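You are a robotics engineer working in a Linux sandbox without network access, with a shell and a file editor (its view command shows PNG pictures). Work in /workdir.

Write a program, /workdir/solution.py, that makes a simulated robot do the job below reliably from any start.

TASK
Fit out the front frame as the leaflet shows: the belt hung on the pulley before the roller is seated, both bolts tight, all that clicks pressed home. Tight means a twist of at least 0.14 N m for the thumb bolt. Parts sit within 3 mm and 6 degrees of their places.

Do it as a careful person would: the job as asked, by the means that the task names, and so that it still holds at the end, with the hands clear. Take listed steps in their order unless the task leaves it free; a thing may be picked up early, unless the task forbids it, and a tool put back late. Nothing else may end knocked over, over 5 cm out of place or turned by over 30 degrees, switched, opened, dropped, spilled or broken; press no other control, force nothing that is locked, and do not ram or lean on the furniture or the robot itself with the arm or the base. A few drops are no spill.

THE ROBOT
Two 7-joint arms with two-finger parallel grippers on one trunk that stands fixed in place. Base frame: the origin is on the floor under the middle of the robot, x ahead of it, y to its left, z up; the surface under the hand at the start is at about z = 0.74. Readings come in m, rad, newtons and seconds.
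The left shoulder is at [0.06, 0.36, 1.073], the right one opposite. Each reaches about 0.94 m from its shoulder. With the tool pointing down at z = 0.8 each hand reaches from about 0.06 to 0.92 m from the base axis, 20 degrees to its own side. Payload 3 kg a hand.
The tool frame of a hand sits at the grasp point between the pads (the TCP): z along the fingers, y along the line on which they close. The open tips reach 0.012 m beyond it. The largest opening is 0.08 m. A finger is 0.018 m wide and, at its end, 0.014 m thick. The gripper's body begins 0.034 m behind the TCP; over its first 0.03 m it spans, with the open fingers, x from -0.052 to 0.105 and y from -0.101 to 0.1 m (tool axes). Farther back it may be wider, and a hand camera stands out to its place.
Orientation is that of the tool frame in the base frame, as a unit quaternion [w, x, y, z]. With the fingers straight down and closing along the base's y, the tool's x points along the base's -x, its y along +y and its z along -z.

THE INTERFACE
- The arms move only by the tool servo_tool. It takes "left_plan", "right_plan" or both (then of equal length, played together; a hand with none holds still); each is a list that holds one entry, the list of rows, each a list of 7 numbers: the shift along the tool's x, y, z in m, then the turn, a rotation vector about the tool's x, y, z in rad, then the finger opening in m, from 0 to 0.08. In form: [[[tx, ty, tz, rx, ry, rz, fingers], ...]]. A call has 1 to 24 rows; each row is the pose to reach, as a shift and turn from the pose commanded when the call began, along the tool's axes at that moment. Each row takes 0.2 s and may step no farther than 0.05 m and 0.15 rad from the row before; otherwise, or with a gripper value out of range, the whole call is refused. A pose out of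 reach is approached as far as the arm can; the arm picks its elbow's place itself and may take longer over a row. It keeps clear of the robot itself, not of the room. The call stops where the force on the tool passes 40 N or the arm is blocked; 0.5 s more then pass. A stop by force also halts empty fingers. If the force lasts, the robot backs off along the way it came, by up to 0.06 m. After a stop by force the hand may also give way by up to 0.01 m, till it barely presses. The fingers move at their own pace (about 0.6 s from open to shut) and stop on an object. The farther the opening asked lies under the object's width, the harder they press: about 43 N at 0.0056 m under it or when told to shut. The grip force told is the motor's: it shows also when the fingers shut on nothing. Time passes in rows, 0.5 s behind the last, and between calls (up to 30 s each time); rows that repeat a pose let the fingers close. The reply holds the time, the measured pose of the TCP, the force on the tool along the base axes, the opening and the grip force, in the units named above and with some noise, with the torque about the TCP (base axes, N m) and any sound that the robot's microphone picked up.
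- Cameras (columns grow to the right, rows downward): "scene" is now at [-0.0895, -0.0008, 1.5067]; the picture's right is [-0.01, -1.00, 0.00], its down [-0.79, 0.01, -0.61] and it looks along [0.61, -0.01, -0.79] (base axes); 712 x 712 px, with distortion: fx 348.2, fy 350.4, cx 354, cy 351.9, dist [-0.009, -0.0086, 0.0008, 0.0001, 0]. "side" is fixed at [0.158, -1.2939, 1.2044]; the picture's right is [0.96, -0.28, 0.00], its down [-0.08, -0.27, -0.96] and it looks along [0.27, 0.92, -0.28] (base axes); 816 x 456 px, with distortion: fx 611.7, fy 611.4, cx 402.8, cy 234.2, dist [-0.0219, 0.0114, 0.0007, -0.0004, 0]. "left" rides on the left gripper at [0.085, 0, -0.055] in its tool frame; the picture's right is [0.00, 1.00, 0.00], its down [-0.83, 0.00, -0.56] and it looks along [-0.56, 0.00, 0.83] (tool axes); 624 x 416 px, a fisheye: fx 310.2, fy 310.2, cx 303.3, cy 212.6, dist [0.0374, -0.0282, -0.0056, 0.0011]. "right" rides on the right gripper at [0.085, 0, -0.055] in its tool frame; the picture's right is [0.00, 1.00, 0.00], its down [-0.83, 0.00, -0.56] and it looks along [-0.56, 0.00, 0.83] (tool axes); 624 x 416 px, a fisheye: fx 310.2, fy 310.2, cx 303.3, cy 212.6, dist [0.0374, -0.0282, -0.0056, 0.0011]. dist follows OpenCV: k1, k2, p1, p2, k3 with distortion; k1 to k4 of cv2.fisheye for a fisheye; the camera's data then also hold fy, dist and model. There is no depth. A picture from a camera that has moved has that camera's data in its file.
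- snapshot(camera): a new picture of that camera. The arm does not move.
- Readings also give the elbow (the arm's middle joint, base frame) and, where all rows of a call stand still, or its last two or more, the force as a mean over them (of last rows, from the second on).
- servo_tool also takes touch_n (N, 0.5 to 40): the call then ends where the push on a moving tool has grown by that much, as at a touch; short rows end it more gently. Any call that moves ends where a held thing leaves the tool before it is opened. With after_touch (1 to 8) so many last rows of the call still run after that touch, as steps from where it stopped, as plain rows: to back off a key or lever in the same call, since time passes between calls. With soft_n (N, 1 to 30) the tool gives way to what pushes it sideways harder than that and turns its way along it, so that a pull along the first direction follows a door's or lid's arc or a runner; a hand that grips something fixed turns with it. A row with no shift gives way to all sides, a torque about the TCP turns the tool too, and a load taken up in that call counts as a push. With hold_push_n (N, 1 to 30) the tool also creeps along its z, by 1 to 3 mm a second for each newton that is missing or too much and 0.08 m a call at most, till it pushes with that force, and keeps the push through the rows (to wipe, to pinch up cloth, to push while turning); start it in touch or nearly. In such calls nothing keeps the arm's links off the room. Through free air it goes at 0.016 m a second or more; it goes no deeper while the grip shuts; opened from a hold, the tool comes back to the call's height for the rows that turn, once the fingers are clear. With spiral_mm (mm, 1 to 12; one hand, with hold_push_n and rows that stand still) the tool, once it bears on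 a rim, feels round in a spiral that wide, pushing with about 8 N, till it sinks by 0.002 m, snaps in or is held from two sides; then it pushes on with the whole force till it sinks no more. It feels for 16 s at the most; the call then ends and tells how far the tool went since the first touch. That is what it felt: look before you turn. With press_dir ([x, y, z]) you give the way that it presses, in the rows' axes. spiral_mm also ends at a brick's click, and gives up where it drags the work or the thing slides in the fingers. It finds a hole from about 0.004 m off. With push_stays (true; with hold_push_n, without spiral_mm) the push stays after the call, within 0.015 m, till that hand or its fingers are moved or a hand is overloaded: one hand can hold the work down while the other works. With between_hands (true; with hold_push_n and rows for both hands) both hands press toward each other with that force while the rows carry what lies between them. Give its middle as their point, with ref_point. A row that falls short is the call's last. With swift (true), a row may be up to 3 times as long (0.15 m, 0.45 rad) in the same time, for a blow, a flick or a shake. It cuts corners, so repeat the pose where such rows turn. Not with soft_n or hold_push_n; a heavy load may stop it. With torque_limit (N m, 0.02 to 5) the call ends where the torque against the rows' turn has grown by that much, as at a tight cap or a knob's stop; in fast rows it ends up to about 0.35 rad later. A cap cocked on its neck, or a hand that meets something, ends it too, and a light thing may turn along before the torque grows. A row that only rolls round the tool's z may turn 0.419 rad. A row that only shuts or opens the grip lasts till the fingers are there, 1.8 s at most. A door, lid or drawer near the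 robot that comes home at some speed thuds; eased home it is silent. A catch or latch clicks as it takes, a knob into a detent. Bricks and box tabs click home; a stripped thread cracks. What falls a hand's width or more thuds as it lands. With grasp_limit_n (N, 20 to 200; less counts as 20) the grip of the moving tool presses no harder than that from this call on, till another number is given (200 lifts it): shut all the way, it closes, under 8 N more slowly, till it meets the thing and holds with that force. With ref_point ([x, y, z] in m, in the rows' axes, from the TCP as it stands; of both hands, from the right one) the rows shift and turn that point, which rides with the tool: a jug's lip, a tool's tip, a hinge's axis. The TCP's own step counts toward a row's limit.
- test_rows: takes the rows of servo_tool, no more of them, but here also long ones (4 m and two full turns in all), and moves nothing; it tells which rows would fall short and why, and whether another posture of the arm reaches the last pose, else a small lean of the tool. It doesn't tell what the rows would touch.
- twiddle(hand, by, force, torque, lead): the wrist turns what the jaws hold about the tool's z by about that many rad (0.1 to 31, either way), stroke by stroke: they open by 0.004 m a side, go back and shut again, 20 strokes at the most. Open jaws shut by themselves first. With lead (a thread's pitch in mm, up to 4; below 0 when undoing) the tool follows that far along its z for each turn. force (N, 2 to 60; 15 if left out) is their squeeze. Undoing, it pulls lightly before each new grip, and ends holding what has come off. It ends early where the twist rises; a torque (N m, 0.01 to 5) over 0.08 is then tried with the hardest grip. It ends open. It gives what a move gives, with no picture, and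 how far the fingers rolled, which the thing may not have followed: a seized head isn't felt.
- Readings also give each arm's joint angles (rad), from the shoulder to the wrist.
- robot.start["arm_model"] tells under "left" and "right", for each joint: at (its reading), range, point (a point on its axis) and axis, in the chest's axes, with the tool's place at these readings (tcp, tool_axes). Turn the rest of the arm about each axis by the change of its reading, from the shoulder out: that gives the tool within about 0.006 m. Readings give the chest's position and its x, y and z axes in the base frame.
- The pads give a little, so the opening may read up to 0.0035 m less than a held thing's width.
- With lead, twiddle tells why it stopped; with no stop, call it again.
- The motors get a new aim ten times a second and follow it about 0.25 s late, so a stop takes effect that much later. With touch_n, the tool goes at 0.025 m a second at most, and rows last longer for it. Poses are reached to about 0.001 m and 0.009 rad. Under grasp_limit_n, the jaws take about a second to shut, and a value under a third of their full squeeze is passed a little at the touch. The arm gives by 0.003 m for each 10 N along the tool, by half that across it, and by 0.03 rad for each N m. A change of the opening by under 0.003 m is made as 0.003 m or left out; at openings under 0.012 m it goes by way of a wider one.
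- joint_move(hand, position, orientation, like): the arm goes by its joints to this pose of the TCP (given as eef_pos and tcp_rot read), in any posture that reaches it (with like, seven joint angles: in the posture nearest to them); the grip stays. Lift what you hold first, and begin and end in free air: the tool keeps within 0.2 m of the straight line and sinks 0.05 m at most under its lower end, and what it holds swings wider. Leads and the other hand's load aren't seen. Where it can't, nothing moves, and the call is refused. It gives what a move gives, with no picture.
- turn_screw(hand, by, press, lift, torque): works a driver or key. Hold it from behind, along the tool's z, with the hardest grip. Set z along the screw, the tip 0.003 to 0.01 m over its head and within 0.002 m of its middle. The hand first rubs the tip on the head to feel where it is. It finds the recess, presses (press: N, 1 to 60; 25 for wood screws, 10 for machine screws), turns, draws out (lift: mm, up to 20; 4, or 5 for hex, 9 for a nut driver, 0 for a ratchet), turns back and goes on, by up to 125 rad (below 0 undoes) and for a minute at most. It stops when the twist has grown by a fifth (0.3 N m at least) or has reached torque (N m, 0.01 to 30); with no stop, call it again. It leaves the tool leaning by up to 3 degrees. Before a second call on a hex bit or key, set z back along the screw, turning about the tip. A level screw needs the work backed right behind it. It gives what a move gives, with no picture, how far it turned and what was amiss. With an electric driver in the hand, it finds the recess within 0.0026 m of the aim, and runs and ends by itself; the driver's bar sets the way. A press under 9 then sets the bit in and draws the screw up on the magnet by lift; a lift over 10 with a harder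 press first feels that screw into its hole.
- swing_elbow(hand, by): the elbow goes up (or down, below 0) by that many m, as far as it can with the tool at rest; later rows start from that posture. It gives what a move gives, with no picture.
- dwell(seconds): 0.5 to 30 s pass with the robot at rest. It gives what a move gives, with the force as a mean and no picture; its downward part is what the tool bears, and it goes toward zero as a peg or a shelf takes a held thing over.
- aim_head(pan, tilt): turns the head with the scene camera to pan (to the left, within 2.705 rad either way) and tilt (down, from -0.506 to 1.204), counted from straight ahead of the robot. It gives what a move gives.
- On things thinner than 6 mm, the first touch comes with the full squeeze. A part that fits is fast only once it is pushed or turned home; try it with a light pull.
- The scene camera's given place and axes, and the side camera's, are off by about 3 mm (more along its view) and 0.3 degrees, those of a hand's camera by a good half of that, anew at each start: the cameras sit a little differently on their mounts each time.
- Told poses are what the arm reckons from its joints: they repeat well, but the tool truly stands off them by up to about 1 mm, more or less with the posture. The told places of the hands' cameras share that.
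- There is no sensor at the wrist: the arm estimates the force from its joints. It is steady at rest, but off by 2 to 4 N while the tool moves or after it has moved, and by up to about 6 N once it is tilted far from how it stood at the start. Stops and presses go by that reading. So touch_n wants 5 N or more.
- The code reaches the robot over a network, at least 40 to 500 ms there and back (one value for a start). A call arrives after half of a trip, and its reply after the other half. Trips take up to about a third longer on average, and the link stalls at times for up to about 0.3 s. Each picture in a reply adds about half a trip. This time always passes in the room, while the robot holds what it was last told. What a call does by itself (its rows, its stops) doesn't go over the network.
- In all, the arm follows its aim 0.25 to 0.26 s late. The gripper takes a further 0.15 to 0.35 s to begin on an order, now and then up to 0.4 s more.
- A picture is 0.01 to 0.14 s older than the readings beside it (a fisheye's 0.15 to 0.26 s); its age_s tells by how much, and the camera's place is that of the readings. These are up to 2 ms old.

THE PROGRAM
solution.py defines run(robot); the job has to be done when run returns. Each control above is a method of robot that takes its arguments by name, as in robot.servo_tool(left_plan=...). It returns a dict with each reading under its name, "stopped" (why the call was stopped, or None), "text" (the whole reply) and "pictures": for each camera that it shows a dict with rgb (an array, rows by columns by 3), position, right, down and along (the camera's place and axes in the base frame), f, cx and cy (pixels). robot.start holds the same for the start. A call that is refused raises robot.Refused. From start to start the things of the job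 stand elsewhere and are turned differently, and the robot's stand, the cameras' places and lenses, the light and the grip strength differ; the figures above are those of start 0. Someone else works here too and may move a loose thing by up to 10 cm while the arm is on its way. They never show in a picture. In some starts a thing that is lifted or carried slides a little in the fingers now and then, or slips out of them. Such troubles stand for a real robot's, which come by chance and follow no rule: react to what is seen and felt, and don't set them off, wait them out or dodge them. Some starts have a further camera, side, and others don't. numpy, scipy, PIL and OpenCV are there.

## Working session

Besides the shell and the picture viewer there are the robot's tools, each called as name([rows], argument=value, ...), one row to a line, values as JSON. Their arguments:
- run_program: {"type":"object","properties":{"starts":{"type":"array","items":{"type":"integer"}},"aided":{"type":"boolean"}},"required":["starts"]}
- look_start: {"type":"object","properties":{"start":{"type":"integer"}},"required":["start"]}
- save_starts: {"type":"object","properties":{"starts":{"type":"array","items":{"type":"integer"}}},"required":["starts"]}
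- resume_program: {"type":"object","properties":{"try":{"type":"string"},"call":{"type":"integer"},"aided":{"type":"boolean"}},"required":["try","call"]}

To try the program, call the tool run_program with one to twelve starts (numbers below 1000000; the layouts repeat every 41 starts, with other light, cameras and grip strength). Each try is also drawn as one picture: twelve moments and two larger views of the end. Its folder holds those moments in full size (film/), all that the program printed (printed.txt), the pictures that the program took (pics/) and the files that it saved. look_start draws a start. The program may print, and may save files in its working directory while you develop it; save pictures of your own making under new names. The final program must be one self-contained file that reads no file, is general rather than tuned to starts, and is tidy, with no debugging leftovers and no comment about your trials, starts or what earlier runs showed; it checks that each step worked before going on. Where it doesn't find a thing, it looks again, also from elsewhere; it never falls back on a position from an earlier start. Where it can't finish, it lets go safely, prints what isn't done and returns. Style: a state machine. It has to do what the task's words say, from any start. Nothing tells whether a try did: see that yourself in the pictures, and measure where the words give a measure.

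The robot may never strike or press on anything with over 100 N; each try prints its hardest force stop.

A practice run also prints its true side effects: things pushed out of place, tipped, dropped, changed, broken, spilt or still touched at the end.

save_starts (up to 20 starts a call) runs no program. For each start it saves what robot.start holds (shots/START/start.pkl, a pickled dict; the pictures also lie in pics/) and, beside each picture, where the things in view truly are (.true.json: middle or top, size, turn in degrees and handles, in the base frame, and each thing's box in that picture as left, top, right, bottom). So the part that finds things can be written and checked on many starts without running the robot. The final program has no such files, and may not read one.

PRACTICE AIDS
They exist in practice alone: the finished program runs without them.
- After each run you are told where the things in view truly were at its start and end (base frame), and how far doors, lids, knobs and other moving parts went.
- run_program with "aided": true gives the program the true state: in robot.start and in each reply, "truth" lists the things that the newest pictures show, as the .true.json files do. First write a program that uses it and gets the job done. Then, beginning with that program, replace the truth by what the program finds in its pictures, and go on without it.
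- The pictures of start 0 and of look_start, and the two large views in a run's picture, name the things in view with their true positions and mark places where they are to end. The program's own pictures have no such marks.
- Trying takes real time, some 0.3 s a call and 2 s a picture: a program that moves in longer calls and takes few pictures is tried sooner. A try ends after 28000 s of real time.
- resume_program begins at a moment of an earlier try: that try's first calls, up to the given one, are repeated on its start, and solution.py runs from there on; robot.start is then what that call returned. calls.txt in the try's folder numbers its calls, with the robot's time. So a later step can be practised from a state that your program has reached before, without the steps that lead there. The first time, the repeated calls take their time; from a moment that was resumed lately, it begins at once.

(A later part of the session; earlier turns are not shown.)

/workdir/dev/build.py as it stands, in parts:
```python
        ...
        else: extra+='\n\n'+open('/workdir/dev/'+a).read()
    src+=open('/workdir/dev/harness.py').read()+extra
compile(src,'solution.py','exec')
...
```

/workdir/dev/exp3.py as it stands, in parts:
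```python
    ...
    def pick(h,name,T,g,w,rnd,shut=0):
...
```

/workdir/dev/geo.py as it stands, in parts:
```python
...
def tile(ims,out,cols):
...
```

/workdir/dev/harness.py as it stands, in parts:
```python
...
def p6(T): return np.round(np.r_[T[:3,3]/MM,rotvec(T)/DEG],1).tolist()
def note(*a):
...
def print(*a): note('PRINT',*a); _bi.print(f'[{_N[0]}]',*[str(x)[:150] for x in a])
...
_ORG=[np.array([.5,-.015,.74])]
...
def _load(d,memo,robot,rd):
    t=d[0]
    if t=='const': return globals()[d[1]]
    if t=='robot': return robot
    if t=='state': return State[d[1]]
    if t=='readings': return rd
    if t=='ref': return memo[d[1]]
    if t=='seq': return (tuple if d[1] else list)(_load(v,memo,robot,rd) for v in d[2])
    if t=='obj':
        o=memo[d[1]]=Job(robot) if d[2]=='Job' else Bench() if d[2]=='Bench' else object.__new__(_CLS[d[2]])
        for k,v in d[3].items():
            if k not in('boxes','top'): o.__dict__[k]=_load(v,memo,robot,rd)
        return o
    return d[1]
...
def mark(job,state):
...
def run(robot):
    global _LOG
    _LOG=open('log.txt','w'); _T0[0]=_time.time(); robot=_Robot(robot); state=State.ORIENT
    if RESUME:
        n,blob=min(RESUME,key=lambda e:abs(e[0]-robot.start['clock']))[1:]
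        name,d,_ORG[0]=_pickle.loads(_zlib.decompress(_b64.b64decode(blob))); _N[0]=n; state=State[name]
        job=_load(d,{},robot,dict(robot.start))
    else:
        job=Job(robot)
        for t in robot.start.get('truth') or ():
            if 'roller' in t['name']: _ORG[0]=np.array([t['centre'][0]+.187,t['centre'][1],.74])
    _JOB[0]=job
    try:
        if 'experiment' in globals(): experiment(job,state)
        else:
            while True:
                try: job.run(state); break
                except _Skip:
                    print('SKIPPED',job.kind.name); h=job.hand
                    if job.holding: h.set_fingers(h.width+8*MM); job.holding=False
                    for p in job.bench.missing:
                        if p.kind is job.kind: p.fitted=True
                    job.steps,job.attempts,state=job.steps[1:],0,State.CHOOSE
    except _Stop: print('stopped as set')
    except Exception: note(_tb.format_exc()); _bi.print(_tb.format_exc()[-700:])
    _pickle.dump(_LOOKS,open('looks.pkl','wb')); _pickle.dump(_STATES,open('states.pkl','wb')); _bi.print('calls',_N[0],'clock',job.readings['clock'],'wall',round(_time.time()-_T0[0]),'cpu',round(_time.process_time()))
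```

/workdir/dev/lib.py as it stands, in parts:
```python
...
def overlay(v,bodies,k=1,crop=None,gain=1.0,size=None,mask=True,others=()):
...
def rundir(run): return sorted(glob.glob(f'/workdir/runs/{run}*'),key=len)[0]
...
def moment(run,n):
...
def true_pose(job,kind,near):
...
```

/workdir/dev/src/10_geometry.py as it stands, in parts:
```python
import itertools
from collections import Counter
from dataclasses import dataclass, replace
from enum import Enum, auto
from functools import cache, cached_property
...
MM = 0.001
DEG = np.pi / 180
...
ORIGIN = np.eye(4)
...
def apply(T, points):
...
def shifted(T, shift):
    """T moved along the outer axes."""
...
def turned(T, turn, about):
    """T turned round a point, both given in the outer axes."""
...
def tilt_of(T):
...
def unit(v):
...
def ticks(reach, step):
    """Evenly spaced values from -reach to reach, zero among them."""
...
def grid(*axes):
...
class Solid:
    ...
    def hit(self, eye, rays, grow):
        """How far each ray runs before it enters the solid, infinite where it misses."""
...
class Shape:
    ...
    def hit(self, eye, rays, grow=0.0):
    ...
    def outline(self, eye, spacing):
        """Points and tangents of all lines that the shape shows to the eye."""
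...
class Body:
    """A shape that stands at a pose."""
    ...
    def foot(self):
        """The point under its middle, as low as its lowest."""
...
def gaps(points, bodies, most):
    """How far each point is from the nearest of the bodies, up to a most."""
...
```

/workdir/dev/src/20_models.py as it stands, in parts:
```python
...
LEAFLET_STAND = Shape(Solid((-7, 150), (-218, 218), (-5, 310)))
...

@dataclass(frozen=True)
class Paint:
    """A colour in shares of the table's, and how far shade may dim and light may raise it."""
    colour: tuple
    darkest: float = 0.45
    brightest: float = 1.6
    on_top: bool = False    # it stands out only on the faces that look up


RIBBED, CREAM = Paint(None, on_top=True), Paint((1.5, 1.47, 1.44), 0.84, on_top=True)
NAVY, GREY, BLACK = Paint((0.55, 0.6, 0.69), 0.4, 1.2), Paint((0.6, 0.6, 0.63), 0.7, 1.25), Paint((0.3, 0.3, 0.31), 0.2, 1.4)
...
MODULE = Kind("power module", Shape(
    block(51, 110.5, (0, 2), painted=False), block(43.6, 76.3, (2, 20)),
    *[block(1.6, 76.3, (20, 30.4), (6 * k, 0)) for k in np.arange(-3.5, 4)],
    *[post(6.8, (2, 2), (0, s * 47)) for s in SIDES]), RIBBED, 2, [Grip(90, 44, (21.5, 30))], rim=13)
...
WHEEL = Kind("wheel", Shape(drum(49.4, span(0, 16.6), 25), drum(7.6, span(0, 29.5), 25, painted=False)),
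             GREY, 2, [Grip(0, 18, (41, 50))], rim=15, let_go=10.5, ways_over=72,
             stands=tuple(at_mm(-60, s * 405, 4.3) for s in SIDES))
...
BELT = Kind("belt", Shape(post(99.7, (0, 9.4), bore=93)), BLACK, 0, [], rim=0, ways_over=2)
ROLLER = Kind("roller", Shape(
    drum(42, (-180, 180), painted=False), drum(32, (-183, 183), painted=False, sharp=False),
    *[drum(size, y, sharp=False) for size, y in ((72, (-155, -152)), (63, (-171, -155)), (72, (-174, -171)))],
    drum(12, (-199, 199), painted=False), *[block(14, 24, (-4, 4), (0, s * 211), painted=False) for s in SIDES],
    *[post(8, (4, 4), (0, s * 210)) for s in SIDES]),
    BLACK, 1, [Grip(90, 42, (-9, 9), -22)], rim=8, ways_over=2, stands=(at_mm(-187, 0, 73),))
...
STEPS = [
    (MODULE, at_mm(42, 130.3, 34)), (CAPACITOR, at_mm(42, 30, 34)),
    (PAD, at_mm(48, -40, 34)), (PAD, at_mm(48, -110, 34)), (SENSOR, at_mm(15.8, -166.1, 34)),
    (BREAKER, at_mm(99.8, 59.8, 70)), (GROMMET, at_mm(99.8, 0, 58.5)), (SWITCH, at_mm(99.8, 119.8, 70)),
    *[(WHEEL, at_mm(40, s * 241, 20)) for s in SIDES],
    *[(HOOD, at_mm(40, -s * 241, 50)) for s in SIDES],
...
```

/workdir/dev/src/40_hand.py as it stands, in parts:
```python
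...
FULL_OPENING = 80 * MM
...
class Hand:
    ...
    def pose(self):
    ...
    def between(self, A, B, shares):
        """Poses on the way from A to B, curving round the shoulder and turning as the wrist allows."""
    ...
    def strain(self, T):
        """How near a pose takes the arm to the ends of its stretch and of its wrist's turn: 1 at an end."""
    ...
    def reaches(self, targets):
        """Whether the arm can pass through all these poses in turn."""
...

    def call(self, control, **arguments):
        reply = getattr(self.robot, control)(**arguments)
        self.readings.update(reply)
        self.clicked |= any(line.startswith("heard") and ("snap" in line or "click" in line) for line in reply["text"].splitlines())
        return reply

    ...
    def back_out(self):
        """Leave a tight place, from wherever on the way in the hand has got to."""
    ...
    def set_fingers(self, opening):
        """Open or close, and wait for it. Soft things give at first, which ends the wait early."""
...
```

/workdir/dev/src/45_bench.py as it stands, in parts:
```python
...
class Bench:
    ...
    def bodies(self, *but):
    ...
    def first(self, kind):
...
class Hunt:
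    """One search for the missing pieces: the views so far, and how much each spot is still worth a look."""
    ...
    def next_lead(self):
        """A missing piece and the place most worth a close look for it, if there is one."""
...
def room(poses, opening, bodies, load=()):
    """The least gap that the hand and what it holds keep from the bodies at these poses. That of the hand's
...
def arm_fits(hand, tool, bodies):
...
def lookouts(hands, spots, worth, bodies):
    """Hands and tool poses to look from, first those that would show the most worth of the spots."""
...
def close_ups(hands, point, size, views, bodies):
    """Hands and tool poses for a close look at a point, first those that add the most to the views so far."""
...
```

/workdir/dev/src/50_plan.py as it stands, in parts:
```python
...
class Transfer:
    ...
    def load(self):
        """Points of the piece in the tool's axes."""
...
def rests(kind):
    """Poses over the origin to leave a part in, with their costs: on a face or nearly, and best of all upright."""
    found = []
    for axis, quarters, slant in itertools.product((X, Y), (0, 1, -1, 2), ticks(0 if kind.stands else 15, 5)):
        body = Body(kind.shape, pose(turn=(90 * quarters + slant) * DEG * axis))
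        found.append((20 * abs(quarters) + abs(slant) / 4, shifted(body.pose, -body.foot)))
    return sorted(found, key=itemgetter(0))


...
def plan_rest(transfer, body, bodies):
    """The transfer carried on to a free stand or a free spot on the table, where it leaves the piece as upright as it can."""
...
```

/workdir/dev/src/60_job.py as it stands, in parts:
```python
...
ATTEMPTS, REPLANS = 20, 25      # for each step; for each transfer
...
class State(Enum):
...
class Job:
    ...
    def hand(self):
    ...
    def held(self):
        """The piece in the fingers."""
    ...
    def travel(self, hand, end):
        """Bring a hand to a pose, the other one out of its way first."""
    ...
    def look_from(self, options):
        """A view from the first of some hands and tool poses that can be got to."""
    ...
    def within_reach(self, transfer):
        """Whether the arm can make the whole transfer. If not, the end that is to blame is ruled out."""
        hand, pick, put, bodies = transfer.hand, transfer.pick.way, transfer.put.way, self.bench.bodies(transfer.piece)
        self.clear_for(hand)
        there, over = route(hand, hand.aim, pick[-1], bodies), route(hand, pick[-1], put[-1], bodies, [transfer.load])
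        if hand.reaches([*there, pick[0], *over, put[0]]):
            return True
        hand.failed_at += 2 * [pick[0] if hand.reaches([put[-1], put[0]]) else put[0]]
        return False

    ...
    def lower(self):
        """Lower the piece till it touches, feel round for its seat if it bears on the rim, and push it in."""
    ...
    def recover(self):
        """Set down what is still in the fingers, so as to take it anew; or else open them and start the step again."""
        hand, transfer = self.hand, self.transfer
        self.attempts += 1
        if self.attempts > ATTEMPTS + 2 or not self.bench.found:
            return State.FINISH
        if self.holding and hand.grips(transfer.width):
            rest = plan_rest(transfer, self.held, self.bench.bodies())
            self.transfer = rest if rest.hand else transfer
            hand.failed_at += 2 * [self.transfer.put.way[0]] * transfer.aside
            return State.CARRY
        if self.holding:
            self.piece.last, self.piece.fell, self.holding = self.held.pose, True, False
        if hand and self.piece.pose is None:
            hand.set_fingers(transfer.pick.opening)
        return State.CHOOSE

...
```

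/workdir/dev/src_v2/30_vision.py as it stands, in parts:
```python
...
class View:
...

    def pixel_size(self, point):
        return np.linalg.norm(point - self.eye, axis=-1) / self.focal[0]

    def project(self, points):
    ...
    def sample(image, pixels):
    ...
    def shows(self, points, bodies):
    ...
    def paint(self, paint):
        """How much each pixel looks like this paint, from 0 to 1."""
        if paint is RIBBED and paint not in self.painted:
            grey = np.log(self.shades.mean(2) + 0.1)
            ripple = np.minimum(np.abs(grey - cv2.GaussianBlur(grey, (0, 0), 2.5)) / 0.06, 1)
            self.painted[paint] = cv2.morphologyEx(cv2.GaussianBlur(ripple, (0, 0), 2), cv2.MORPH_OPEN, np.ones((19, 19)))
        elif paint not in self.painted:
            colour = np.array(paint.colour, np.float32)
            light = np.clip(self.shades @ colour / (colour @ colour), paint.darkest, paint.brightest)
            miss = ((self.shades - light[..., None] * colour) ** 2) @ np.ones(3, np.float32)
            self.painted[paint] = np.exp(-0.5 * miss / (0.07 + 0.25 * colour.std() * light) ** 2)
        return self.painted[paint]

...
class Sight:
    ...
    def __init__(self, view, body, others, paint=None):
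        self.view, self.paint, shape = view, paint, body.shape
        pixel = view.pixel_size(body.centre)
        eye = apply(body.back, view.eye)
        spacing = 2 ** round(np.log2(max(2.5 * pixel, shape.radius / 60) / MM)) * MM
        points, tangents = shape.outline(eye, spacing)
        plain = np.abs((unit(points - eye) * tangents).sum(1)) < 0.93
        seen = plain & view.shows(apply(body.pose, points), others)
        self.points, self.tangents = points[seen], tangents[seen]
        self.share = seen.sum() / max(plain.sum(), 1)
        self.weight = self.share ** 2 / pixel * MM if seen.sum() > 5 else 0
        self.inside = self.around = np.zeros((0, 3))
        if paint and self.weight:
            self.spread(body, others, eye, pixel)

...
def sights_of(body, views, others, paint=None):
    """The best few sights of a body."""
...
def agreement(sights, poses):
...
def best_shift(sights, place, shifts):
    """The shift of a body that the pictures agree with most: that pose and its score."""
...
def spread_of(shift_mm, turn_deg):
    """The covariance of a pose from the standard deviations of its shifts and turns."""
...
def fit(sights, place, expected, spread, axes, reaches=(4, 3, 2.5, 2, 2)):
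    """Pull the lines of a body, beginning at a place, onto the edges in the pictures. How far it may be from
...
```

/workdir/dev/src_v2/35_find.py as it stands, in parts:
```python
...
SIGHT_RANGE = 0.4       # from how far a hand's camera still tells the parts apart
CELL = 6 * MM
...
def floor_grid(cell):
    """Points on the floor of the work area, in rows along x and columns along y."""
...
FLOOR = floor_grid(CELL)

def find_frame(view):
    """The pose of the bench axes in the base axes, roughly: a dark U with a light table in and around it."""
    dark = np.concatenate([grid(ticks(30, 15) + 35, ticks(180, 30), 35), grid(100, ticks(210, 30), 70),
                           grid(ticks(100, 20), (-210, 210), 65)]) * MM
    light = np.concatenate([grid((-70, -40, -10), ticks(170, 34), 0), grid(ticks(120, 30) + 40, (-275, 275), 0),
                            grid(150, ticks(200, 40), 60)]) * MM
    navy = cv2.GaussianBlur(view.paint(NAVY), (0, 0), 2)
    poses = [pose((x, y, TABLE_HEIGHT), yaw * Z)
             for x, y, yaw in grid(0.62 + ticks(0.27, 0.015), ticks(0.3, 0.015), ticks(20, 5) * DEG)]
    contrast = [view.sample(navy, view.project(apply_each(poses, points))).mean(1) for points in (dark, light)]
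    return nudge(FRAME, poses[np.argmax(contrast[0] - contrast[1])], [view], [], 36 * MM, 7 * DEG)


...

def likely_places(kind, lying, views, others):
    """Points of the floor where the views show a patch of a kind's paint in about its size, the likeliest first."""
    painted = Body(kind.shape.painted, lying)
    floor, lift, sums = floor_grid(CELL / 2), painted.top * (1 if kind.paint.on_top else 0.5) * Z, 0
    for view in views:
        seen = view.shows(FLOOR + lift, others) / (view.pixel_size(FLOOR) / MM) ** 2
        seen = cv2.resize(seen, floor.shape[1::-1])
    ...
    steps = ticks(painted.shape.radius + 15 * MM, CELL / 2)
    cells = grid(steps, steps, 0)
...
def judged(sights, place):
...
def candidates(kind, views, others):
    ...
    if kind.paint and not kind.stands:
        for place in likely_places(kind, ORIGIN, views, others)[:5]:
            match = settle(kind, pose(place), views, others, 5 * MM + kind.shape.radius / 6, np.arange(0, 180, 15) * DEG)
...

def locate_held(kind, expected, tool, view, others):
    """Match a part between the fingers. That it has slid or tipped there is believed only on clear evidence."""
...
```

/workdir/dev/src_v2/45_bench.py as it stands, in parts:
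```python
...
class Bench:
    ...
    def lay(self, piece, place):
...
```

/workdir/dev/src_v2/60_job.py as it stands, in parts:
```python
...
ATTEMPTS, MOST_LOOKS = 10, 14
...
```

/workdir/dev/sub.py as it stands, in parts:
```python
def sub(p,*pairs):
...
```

View /tmp/o.png

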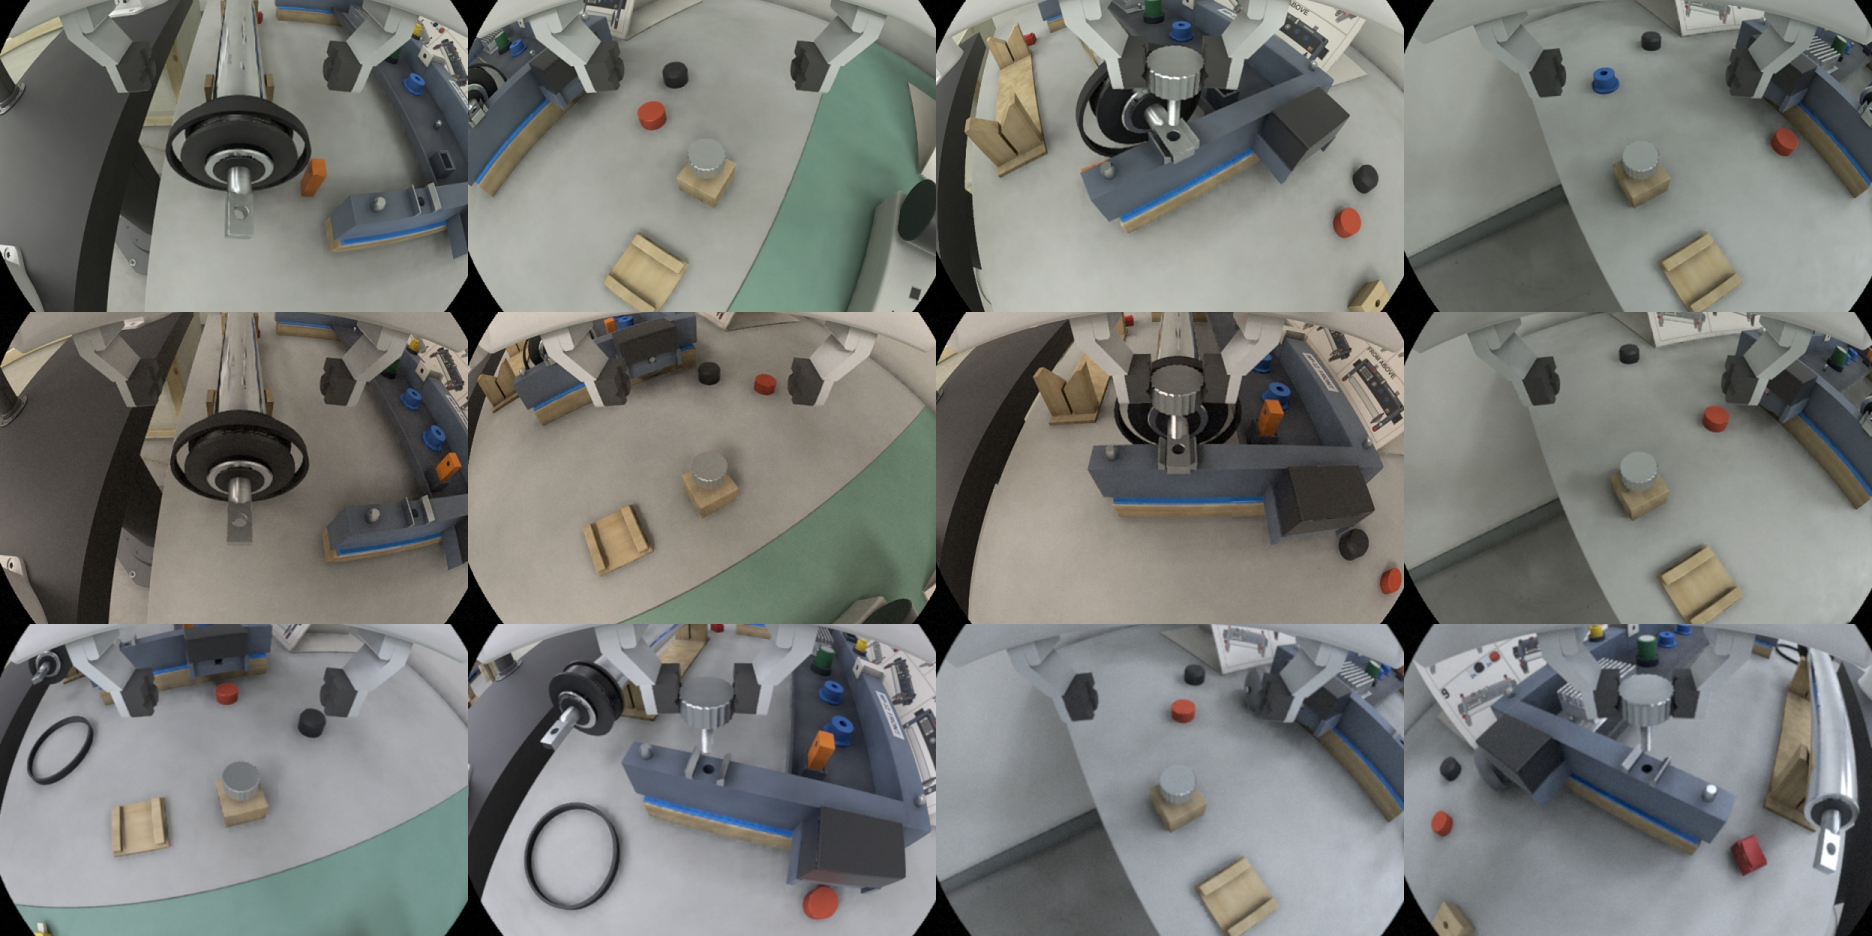

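```bash
cd /workdir/dev; export OMP_NUM_THREADS=1; python - <<'EOF'
from sub import sub
sub('src/10_geometry.py',('import itertools\nfrom collections import Counter\n','import itertools\nfrom collections import Counter\nfrom copy import copy\n'))
sub('src/20_models.py',
('''    """A colour in shares of the table's, and how far shade may dim and light may raise it."""
    colour: tuple
''','''    """A colour in shares of the table's, and how far shade may dim and light may raise it. Bare metal has no
    colour; it is told by its ribs, which fill a patch of so many pixels."""
    colour: tuple
'''),
('''    on_top: bool = False    # it stands out only on the faces that look up
''','''    on_top: bool = False    # it stands out only on the faces that look up
    patch: int = 0
'''),
('RIBBED, CREAM = Paint(None, on_top=True), Paint((1.5, 1.47, 1.44), 0.84, on_top=True)',
 'RIBBED, KNURLED = Paint(None, on_top=True, patch=19), Paint(None, patch=13)\nCREAM = Paint((1.5, 1.47, 1.44), 0.84, on_top=True)'))
sub('src/30_vision.py',
('if paint is RIBBED and paint not in self.painted:','if paint.patch and paint not in self.painted:'),
('''            self.painted[paint] = cv2.morphologyEx(cv2.GaussianBlur(ripple, (0, 0), 2), cv2.MORPH_OPEN, np.ones((19, 19)))''',
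 '''            self.painted[paint] = cv2.morphologyEx(cv2.GaussianBlur(ripple, (0, 0), 2), cv2.MORPH_OPEN,
                                                   np.ones((paint.patch, paint.patch)))'''),
('''    def pixel_size(self, point):''','''    def shrunk(self, times):
        """The same view with coarser pixels, in which edges draw from farther off."""
        small = copy(self)
        vars(small).pop("grain", None)
        small.rgb, small.shades, small.usable = (cv2.resize(image, None, fx=1 / times, fy=1 / times, interpolation=cv2.INTER_AREA)
                                                 for image in (self.rgb, self.shades, self.usable))
        small.focal, small.middle, small.painted = self.focal / times, (self.middle + 0.5) / times - 0.5, {}
        return small

    def pixel_size(self, point):'''))
s=open('src/35_find.py').read()
a=s.index('def likely_places'); b=s.index('@dataclass\nclass Match')
s=s[:a]+'''def likely_places(kind, views, others, lying=ORIGIN, floor=FLOOR):
    """Points of a floor where the views show a patch of a kind's paint in about its size, each with how clearly,
    the likeliest first."""
    painted, paint, fine, sums = Body(kind.shape.painted, lying), kind.paint or KNURLED, floor_grid(CELL / 2), 0
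    fine[..., 2], lift = np.kron(floor[..., 2], np.ones((2, 2))), (painted.top if paint.on_top else painted.centre[2]) * Z
    for view in views:
        seen = cv2.resize(view.shows(floor + lift, others) / (view.pixel_size(floor) / MM) ** 2, fine.shape[1::-1])
        sums += np.dstack([seen * view.sample(view.paint(paint), view.project(fine + lift)), seen])
    steps = ticks(painted.shape.radius + 15 * MM, CELL / 2)
    cells = grid(steps, steps, 0)
    ring = np.round(np.linalg.norm(cells, axis=1) / (1.5 * MM)).astype(int)

    def mean_over(area):
        kernel = (np.bincount(ring, area) / np.maximum(np.bincount(ring), 1))[ring] / area.sum()
        total = cv2.filter2D(sums, -1, kernel.reshape(len(steps), -1), borderType=cv2.BORDER_CONSTANT)
        return total[..., 0] / (total[..., 1] + 0.05)

    inner, near, far = (np.isfinite(painted.hit(painted.centre + 9 * Z, unit(cells - 9 * Z), grow * MM)) for grow in (0.5, 5, 14))
    response = mean_over(inner) - mean_over(far & ~near)
    peaks = (response == cv2.dilate(response, np.ones((7, 7)))) & (response > 0.12)
    found = sorted(zip(response[peaks], fine[peaks]), key=itemgetter(0), reverse=True)[:12]
    return [(clarity, place) for clarity, place in found if gaps(place + painted.centre[None] * Z, others, 5 * MM) > 3 * MM]


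def likely_points(kind, views, others):
    """The same for the middle of a part that may lie on its side, or on top of something else."""
    above = FLOOR.reshape(-1, 3) * (1, 1, 0) - 99 * Z
    depth = np.min([body.hit(99 * Z, unit(above)) for body in others if body.shape is not LEAFLET_STAND], 0)
    tops = np.dstack([FLOOR[..., :2], np.maximum(99 + depth * unit(above)[:, 2], 0).reshape(FLOOR.shape[:2])])
    ways = [resting(kind.shape, pose(turn=angle * X)) for angle in (0, 90 * DEG)]
    return [(clarity, place + apply(lying, kind.shape.painted.centre) * Z) for lying in ways for floor in (FLOOR, tops)
            for clarity, place in likely_places(kind, views, others, lying, floor)]


'''+s[b:]
s=s.replace('for place in likely_places(kind, ORIGIN, views, others)[:5]:','for _, place in likely_places(kind, views, others)[:5]:')
s=s.replace('''def find_frame(view):''','''def resting(shape, attitude):
    """The pose in which a shape, turned so, rests on the origin."""
    return shifted(attitude, -Body(shape, attitude).foot)


def find_frame(view):''')
s=s.replace('''def locate_held(''','''@cache
def attitudes(kind):
    """Turns that cover the ways in which a part may lie: on each face at every heading, and leaning."""
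    found, alike = [], np.array([turn @ roll for turn in kind.turns for roll in kind.rolls])[:, :3, :3]
    known = np.zeros((1, 3, 3))
    for tilt, spin in itertools.product((0, 180, 90, 30, 150, 60, 120), (0, 90)):
        for yaw in range(0, 360, 30 if tilt % 90 else 15):
            turn = pose(turn=yaw * DEG * Z) @ pose(turn=tilt * DEG * Y) @ pose(turn=spin * DEG * Z)
            if (known * turn[:3, :3]).sum((1, 2)).max() < 1 + 2 * np.cos(10 * DEG):
                found.append(turn @ pose(-kind.shape.painted.centre))
                known = np.concatenate([known, turn[:3, :3] @ alike])
    return found


def locate_fallen(kind, point, views, others, last, fell):
    """Match a part that lies anyhow near a point. Where it looks alike either way up, the way it was last decides."""
    def sights_at(T, among=views):
        return sights_of(Body(kind.shape, T), among, others, None if kind.paint in (CREAM, RIBBED) else kind.paint)

    def tried(start, reach, step):
        steps = ticks(reach, step)
        return best_shift(sights_at(start, coarse), start, grid(steps, steps, steps))

    def refined(place, rounds, spread):
        for among in rounds:
            place, _ = fit(sights_at(place, among), place, place, spread, pose(apply(place, kind.shape.centre)))
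        return place

    def merit(place):
        sights = sights_at(place)
        same_way_up = place[:3, 2] @ (Z if last is None else last[:3, 2])
        return (agreement(sights, [place])[0] + 0.35 * np.log(1 + sum(len(s.points) * s.spacing / MM for s in sights))
                + (0.003 if fell else 0.03) * same_way_up)

    coarse = [view.shrunk(2) for view in views]
    others = [body for body in others if np.linalg.norm(body.centre - point) < body.shape.radius + kind.shape.radius + 0.1]
    starts = sorted((tried(shifted(T, point), 9 * MM, 3 * MM) for T in attitudes(kind)), key=itemgetter(1))
    places = [refined(tried(T, 1.5 * MM, 1.5 * MM)[0], (coarse, coarse, views), spread_of(3, 10)) for T, _ in starts[-24:]]
    best = refined(max(places, key=merit), (views, views), spread_of(1, 5))
    centre = apply(best, kind.shape.centre)
    best = max(best, turned(best, np.pi * best[:3, 0], centre), key=merit)
    return judged(sights_at(best), best)


def locate_held(''')
open('src/35_find.py','w').write(s)
sub('src/30_vision.py',('''        spacing = 2 ** round(np.log2(max(2.5 * pixel, shape.radius / 60) / MM)) * MM
        points, tangents = shape.outline(eye, spacing)''','''        self.spacing = 2 ** round(np.log2(max(2.5 * pixel, shape.radius / 60) / MM)) * MM
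        points, tangents = shape.outline(eye, self.spacing)'''))
sub('src/50_plan.py',('''        body = Body(kind.shape, pose(turn=(90 * quarters + slant) * DEG * axis))
        found.append((20 * abs(quarters) + abs(slant) / 4, shifted(body.pose, -body.foot)))''',
'''        found.append((20 * abs(quarters) + abs(slant) / 4, resting(kind.shape, pose(turn=(90 * quarters + slant) * DEG * axis))))'''))
sub('src/60_job.py',('''            rest = plan_rest(transfer, self.held, self.bench.bodies())
            self.transfer = rest if rest.hand else transfer
            hand.failed_at += 2 * [self.transfer.put.way[0]] * transfer.aside
''','''            if transfer.aside:
                hand.rule_out(transfer.put.way[0])
            rest = plan_rest(transfer, self.held, self.bench.bodies())
            self.transfer = rest if rest.hand else transfer
'''),('hand.failed_at += 2 * [pick[0] if hand.reaches([put[-1], put[0]]) else put[0]]','hand.rule_out(pick[0] if hand.reaches([put[-1], put[0]]) else put[0])'))
sub('src/40_hand.py',('''    def call(self, control''','''    def rule_out(self, tool):
        """Avoid a pose from now on, like one at which the hand has failed twice."""
        self.failed_at += [tool, tool]

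    def call(self, control'''))
sub('harness.py',('''                    if job.holding: h.set_fingers(h.width+8*MM); job.holding=False
''','''                    if job.holding: h.set_fingers(h.width+8*MM); job.holding=False
                    job.hunt=None
'''),("    _JOB[0]=job\n    try:","    _JOB[0]=job\n    if 'MOST_LOOKS' in globals(): Hunt.MOST_LOOKS=MOST_LOOKS\n    try:"),
("if k not in('boxes','top')","if k not in('boxes','top','foot')"))
EOF
cat > exp8.py <<'EOF'
def experiment(job,state):
    rng=np.random.default_rng(int(abs(job.readings['left_joint angles'][0])*1e4)+int(job.readings['pictures']['scene']['rgb'].sum())%1000); rec=[]
    def until(state,*ends):
        while state not in ends:
            mark(job,state); state=getattr(job,state.name.lower())()
        return state
    state=until(state,State.CHOOSE)
    order=[s for s in STEPS if s[0] is not ROLLER]
    for step in order:
        job.steps=[step,step]; job.attempts=ATTEMPTS-4; job.hunt=None
        try:
            if until(State.CHOOSE,State.CARRY,State.FINISH,State.SLIDE) is not State.CARRY:
                if job.holding: job.hand.set_fingers(.06); job.holding=False; job.bench.lay(job.piece,job.piece.last)
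                continue
            h,piece,kind=job.hand,job.piece,job.kind; h.back_out()
            T=h.between(h.aim,job.transfer.put.way[-1],[rng.choice([0,0,.3,.6,.9]) if kind is not BELT else 0])[0]
            T=shifted(T,rng.uniform(0,.04)*Z)
            for k in range(20):
                U=T@pose(turn=np.r_[rng.uniform(-15,15),rng.uniform(-50,50),0]*DEG*(.5 if kind in(MODULE,WHEEL) else 1)); bodies=job.bench.bodies()
                while room([U],FULL_OPENING,bodies,[job.transfer.load])<10*MM or not arm_fits(h,U,bodies): U=shifted(U,.01*Z)
                if h.strain(U)<.9 and U[2,2]<-.6: break
            job.travel(h,U); piece.last,piece.fell=job.held.pose,True; h.set_fingers(FULL_OPENING); job.holding=False
            h.call('dwell',seconds=3); note('DROPPED',kind.name,p6(piece.last))
            _CUR[0]='HUNT'; hunt=Hunt(job.bench); ns=[]
            for k in range(3):
                v=job.look_from(lookouts(job.hands,hunt.spots,hunt.worth,job.bench.bodies())); ns.append(_N[0]); hunt.views.append(v)
                hunt.worth[(np.linalg.norm(hunt.spots-v.eye,axis=1)<SIGHT_RANGE)&v.shows(hunt.spots,job.bench.bodies())]*=.15
                tr=[np.array(t['centre'])-_ORG[0] for t in job.readings.get('truth') or () if t['name'].split()[-1]==kind.name.split()[-1]]
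                tr=[t for t in tr if all(np.linalg.norm((t-p.pose[:3,3])[:2])>.008 for p in job.bench.pieces if p.kind is kind and p.pose is not None)]
                if tr and k: break
            lead=hunt.next_lead(); point=tr[0]+rng.uniform(-4,4,3)*MM if tr else lead and lead[1]
            if point is not None and point[2]>-.02:
                _CUR[0]='EXAMINE'; views=[]; ms=[]; bodies=job.bench.bodies()
                for _ in range(3): views.append(job.look_from(close_ups(job.hands,point,kind.shape.radius,views,bodies))); ms.append(_N[0])
                m=locate_fallen(kind,point,views,bodies,piece.last,True); piece.pose=m.pose
                note('  examined',kind.name,p6(m.pose),'centre',(apply(m.pose,kind.shape.centre)/MM).round(),'tilt',tilt_of(m.pose)/DEG,m.score,m.share)
                rec.append((kind.name,ns,ms,point,piece.last)); _pickle.dump(rec,open('drops.pkl','wb'))
            piece.fitted=True
        except Hindered as e:
            print(job.kind.name,e)
            if job.hand: job.hand.set_fingers(job.hand.width+.01); job.piece.fitted=True
            job.holding=False
EOF
python build.py exp8.py
```

```text
2240 lines
```

run_program(starts=[18,3], aided=true)

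```text
start 18: the program ran to its end; ended at 1213 s after 554 calls; force stops 0; side effects: none; picture: runs/019_start18/film.png
truly, at the start (base frame, m): drive roller middle [0.513, -0.015, 0.813], turned -90.0 degrees; ribbed belt middle [0.532, -0.412, 0.744], turned -90.0 degrees; frame wheel middle [0.64, 0.39, 0.769], turned -90.0 degrees; motor pad middle [0.901, 0.394, 0.749], turned -86.0 degrees; frame wheel middle [0.64, -0.42, 0.769], turned -90.0 degrees; motor pad middle [0.856, -0.36, 0.749], turned -57.0 degrees; finned power module middle [0.506, 0.372, 0.755], turned -92.0 degrees; capacitor middle [0.57, 0.409, 0.758], turned -90.0 degrees; cord grommet middle [0.488, 0.185, 0.751], turned 23.0 degrees; wheel hood middle [0.662, 0.279, 0.754], turned -134.0 degrees; deck cushion middle [0.734, 0.292, 0.747], turned -90.0 degrees; corner bumper middle [0.914, 0.227, 0.75], turned -127.0 degrees; thumb bolt middle [0.725, 0.39, 0.763], turned -90.0 degrees; wheel hood middle [0.66, -0.31, 0.754], turned -80.0 degrees; deck cushion middle [0.67, -0.363, 0.747], turned -90.0 degrees; corner bumper middle [0.795, -0.292, 0.75], turned -83.0 degrees
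truly, at the end (base frame, m): drive roller middle [0.513, -0.015, 0.813], turned -90.0 degrees; ribbed belt middle [0.583, -0.409, 0.749], turned -94.0 degrees; frame wheel middle [0.663, 0.357, 0.755], turned 92.0 degrees; motor pad middle [0.812, 0.356, 0.749], turned -54.0 degrees; frame wheel middle [0.685, -0.39, 0.755], turned 16.0 degrees; motor pad middle [0.848, -0.209, 0.754], turned 42.0 degrees; finned power module middle [0.585, 0.332, 0.755], turned -83.0 degrees; capacitor middle [0.585, 0.404, 0.758], turned -102.0 degrees; cord grommet middle [0.442, 0.311, 0.751], turned 61.0 degrees; wheel hood middle [0.676, 0.277, 0.754], turned -173.0 degrees; deck cushion middle [0.682, 0.276, 0.775], turned -173.0 degrees; corner bumper middle [0.878, 0.198, 0.75], turned -119.0 degrees; thumb bolt middle [0.693, 0.383, 0.753], turned -175.0 degrees; wheel hood middle [0.564, -0.321, 0.754], turned 124.0 degrees; deck cushion middle [0.642, -0.282, 0.747], turned 117.0 degrees; corner bumper middle [0.829, -0.277, 0.75], turned -48.0 degrees
[127] motor pad the fingers closed to 21 mm
calls 554 clock 1212.4 wall 1096 cpu 230

start 3: the program ran to its end; ended at 1164 s after 503 calls; force stops 0; side effects: ff grommet on the floor; picture: runs/019_start3/film.png
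truly, at the start (base frame, m): drive roller middle [0.313, -0.015, 0.813], turned -90.0 degrees; ribbed belt middle [0.333, -0.389, 0.744], turned -86.0 degrees; frame wheel middle [0.44, 0.39, 0.769], turned -90.0 degrees; motor pad middle [0.657, 0.367, 0.749], turned -99.0 degrees; frame wheel middle [0.44, -0.42, 0.769], turned -90.0 degrees; motor pad middle [0.579, -0.469, 0.749], turned -69.0 degrees; finned power module middle [0.298, 0.37, 0.755], turned -76.0 degrees; capacitor middle [0.386, 0.349, 0.758], turned -83.0 degrees; cord grommet middle [0.347, 0.268, 0.751], turned 11.0 degrees; wheel hood middle [0.45, 0.314, 0.754], turned -96.0 degrees; deck cushion middle [0.488, 0.247, 0.747], turned -103.0 degrees; corner bumper middle [0.704, 0.273, 0.75], turned -95.0 degrees; thumb bolt middle [0.525, 0.39, 0.763], turned -90.0 degrees; wheel hood middle [0.471, -0.327, 0.754], turned -109.0 degrees; deck cushion middle [0.557, -0.341, 0.747], turned -69.0 degrees; corner bumper middle [0.617, -0.326, 0.75], turned -57.0 degrees
truly, at the end (base frame, m): drive roller middle [0.313, -0.015, 0.813], turned -90.0 degrees; ribbed belt middle [0.348, -0.377, 0.744], turned -79.0 degrees; frame wheel middle [0.327, 0.381, 0.762], turned 17.0 degrees; motor pad middle [0.601, 0.401, 0.749], turned -146.0 degrees; frame wheel middle [0.483, -0.421, 0.765], turned -91.0 degrees; motor pad middle [0.532, -0.115, 0.788], turned 139.0 degrees; finned power module middle [0.288, 0.367, 0.755], turned -73.0 degrees; capacitor middle [0.407, 0.341, 0.752], turned -70.0 degrees; cord grommet middle [0.871, 0.19, 0.011], turned 178.0 degrees; wheel hood middle [0.417, 0.251, 0.754], turned 15.0 degrees; deck cushion middle [0.49, 0.245, 0.747], turned -100.0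 degrees; corner bumper middle [0.63, 0.197, 0.754], turned -54.0 degrees; thumb bolt middle [0.694, 0.367, 0.753], turned -170.0 degrees; wheel hood middle [0.478, -0.307, 0.754], turned -108.0 degrees; deck cushion middle [0.574, -0.3, 0.747], turned 61.0 degrees; corner bumper middle [0.62, -0.309, 0.75], turned -55.0 degrees
[444] cushion the hand met something on its way down
calls 503 clock 1164.0 wall 918 cpu 189
```

```bash
cd /workdir/dev; export OMP_NUM_THREADS=1; cat > drops.py <<'EOF'
from lib import *
import lib; lib.note=lambda *a:0
KINDS={k.name:k for k,_ in STEPS}
def cases(runs):
    for run in runs:
        for name,ns,ms,point,last in pickle.load(open(rundir(run)+'/drops.pkl','rb')): yield run,KINDS[name],ns,ms,point,last
def load_case(run,ms):
    jv=[moment(run,n) for n in ms]; return jv[-1][0],[v for _,v in jv]
def label(im,t):
    im=np.ascontiguousarray(im); cv2.putText(im,t,(3,14),0,.45,(255,0,255),1,cv2.LINE_AA); return im
def show(v,kind,c,bodies,size,gain=1.3): return overlay(v,bodies,min(8,size*v.pixel_size(c)/kind.shape.radius/2.5),c,gain,(size,size),mask=False)
EOF
cat > t21.py <<'EOF'
from drops import *
runs=sys.argv[1].split(','); only=sys.argv[2].split(',') if len(sys.argv)>2 else None; ims=[]
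for run,kind,ns,ms,point,last in cases(runs):
    if only and kind.name.split()[-1] not in only and str(ms[0]) not in only: continue
    job,views=load_case(run,ms); t=time.time(); m=locate_fallen(kind,point,views,job.bench.bodies(),last,True); t=time.time()-t
    b=Body(kind.shape,m.pose); tr=true_pose(job,kind,pose(point))
    print(run[4:],ms[0],kind.name,(b.centre/MM).round(),'foot %.1f tilt %.0f score %.2f share %.2f %.0fs'%(b.foot[2]/MM,tilt_of(m.pose)/DEG,m.score,m.share,t),tr and ('err',((b.centre-tr[0])/MM).round().tolist(),'true tilt',tr[2]))
    ims+=[label(show(v,kind,b.centre,[b] if k<1 or only else [],200),f'{ms[0]} {kind.name}') for k,v in enumerate(views)]
tile(ims,f'/tmp/o{runs[0][4:]}.png',9)
EOF
python t21.py 019_start3 > /tmp/a.txt & python t21.py 019_start18; wait; cat /tmp/a.txt
```

```text
start18 62 power module [-113.  346.    7.] foot -19.5 tilt 31 score 1.50 share 0.94 7s ('err', [2.0, -1.0, -8.0], 'true tilt', 0)
start18 87 capacitor [-115.  419.   18.] foot -0.4 tilt 0 score 1.64 share 1.00 4s ('err', [0.0, -0.0, -0.0], 'true tilt', 0)
start18 115 motor pad [ 130. -231.   14.] foot 0.1 tilt 108 score 1.63 share 1.00 6s ('err', [-0.0, -1.0, 0.0], 'true tilt', 106)
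start18 151 sensor [ -94. -272.    6.] foot -0.4 tilt 90 score 1.82 share 1.00 8s None
start18 179 breaker [-65. 136.   8.] foot 0.4 tilt 90 score 1.57 share 1.00 6s None
start18 206 cord grommet [-257.  325.   11.] foot -0.5 tilt 180 score 1.81 share 1.00 4s ('err', [1.0, -1.0, -0.0], 'true tilt', 180)
start18 234 switch [-133.  277.   10.] foot -0.4 tilt 2 score 1.48 share 1.00 8s None
start18 262 wheel [-37. 372.  13.] foot -2.5 tilt 104 score 0.79 share 1.00 4s ('err', [0.0, 0.0, -2.0], 'true tilt', 102)
start18 291 wheel [-37. 372.  13.] foot -2.1 tilt 73 score 0.84 share 0.80 4s ('err', [0.0, 0.0, -2.0], 'true tilt', 102)
start18 317 hood [-136. -306.   14.] foot -0.6 tilt 180 score 1.80 share 1.00 9s ('err', [0.0, 0.0, -0.0], 'true tilt', 0)
start18 345 hood [-24. 292.  14.] foot -0.6 tilt 1 score 1.46 share 1.00 10s ('err', [-0.0, -0.0, -0.0], 'true tilt', 0)
start18 371 belt [-116. -394.    9.] foot 0.3 tilt 175 score 1.81 share 1.00 4s ('err', [1.0, -0.0, 0.0], 'true tilt', 5)
start18 418 thumb bolt [ -48. -320.   20.] foot -0.1 tilt 180 score 1.16 share 1.00 2s ('err', [-73.0, -725.0, -3.0], 'true tilt', 0)
start18 445 thumb bolt [-16. 400.  -6.] foot -20.0 tilt 53 score 1.14 share 0.73 2s ('err', [-9.0, 2.0, -19.0], 'true tilt', 90)
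start18 471 bumper [178. 213.   6.] foot -4.1 tilt 177 score 1.77 share 1.00 6s ('err', [0.0, 0.0, -4.0], 'true tilt', 0)
start18 495 cushion [-18. 291.  35.] foot 28.0 tilt 0 score 1.74 share 1.00 5s ('err', [-0.0, -0.0, -0.0], 'true tilt', 180)
start18 521 bumper [ 129. -263.    6.] foot -4.1 tilt 178 score 1.77 share 1.00 6s ('err', [-0.0, -1.0, -4.0], 'true tilt', 0)
start18 547 cushion [ -58. -267.    7.] foot -0.2 tilt 1 score 1.73 share 1.00 6s ('err', [0.0, 0.0, -0.0], 'true tilt', 180)
start3 45 power module [-210.  385.   11.] foot -6.7 tilt 3 score 1.79 share 0.86 7s ('err', [2.0, 3.0, -4.0], 'true tilt', 0)
start3 72 capacitor [-91. 356.  12.] foot -0.3 tilt 89 score 1.53 share 1.00 5s ('err', [1.0, -0.0, 0.0], 'true tilt', 90)
start3 99 motor pad [  31. -100.   49.] foot 34.9 tilt 109 score 1.54 share 1.00 7s ('err', [-1.0, -0.0, 1.0], 'true tilt', 106)
start3 125 motor pad [101. 416.   9.] foot -0.4 tilt 176 score 1.64 share 1.00 4s ('err', [-0.0, -0.0, 0.0], 'true tilt', 180)
start3 156 sensor [-179. -165.    6.] foot -0.8 tilt 89 score 1.54 share 1.00 8s None
start3 188 breaker [  -4. -122.    8.] foot 0.1 tilt 88 score 1.61 share 1.00 6s None
start3 242 wheel [-175.  396.   22.] foot 0.6 tilt 53 score 1.00 share 0.99 4s ('err', [-2.0, 0.0, 0.0], 'true tilt', 48)
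start3 269 wheel [-172.  396.   20.] foot -1.1 tilt 56 score 1.24 share 0.78 3s ('err', [1.0, 0.0, -2.0], 'true tilt', 48)
start3 294 hood [ -22. -292.   13.] foot -1.0 tilt 179 score 1.69 share 1.00 10s ('err', [-0.0, 0.0, -1.0], 'true tilt', 0)
start3 320 hood [-81. 266.  15.] foot -0.6 tilt 2 score 1.42 share 1.00 11s ('err', [1.0, -0.0, 1.0], 'true tilt', 180)
start3 345 belt [-152. -362.    5.] foot -0.5 tilt 0 score 1.87 share 1.00 4s ('err', [-0.0, 0.0, 1.0], 'true tilt', 0)
start3 378 thumb bolt [ 103. -186.  117.] foot 97.7 tilt 113 score 0.50 share 1.00 3s ('err', [78.0, -591.0, 94.0], 'true tilt', 0)
start3 404 thumb bolt [201. 373.  -4.] foot -24.1 tilt 17 score 0.79 share 0.97 2s ('err', [7.0, -9.0, -17.0], 'true tilt', 90)
start3 430 bumper [129. 212.  14.] foot 0.3 tilt 91 score 1.35 share 1.00 6s ('err', [-1.0, 0.0, 0.0], 'true tilt', 90)
start3 466 bumper [130. 212.  14.] foot -0.2 tilt 88 score 1.21 share 0.54 6s ('err', [-0.0, 0.0, -0.0], 'true tilt', 90)
start3 496 cushion [-10. 260.   7.] foot -0.3 tilt 1 score 1.87 share 1.00 5s ('err', [-0.0, -0.0, -0.0], 'true tilt', 0)
```

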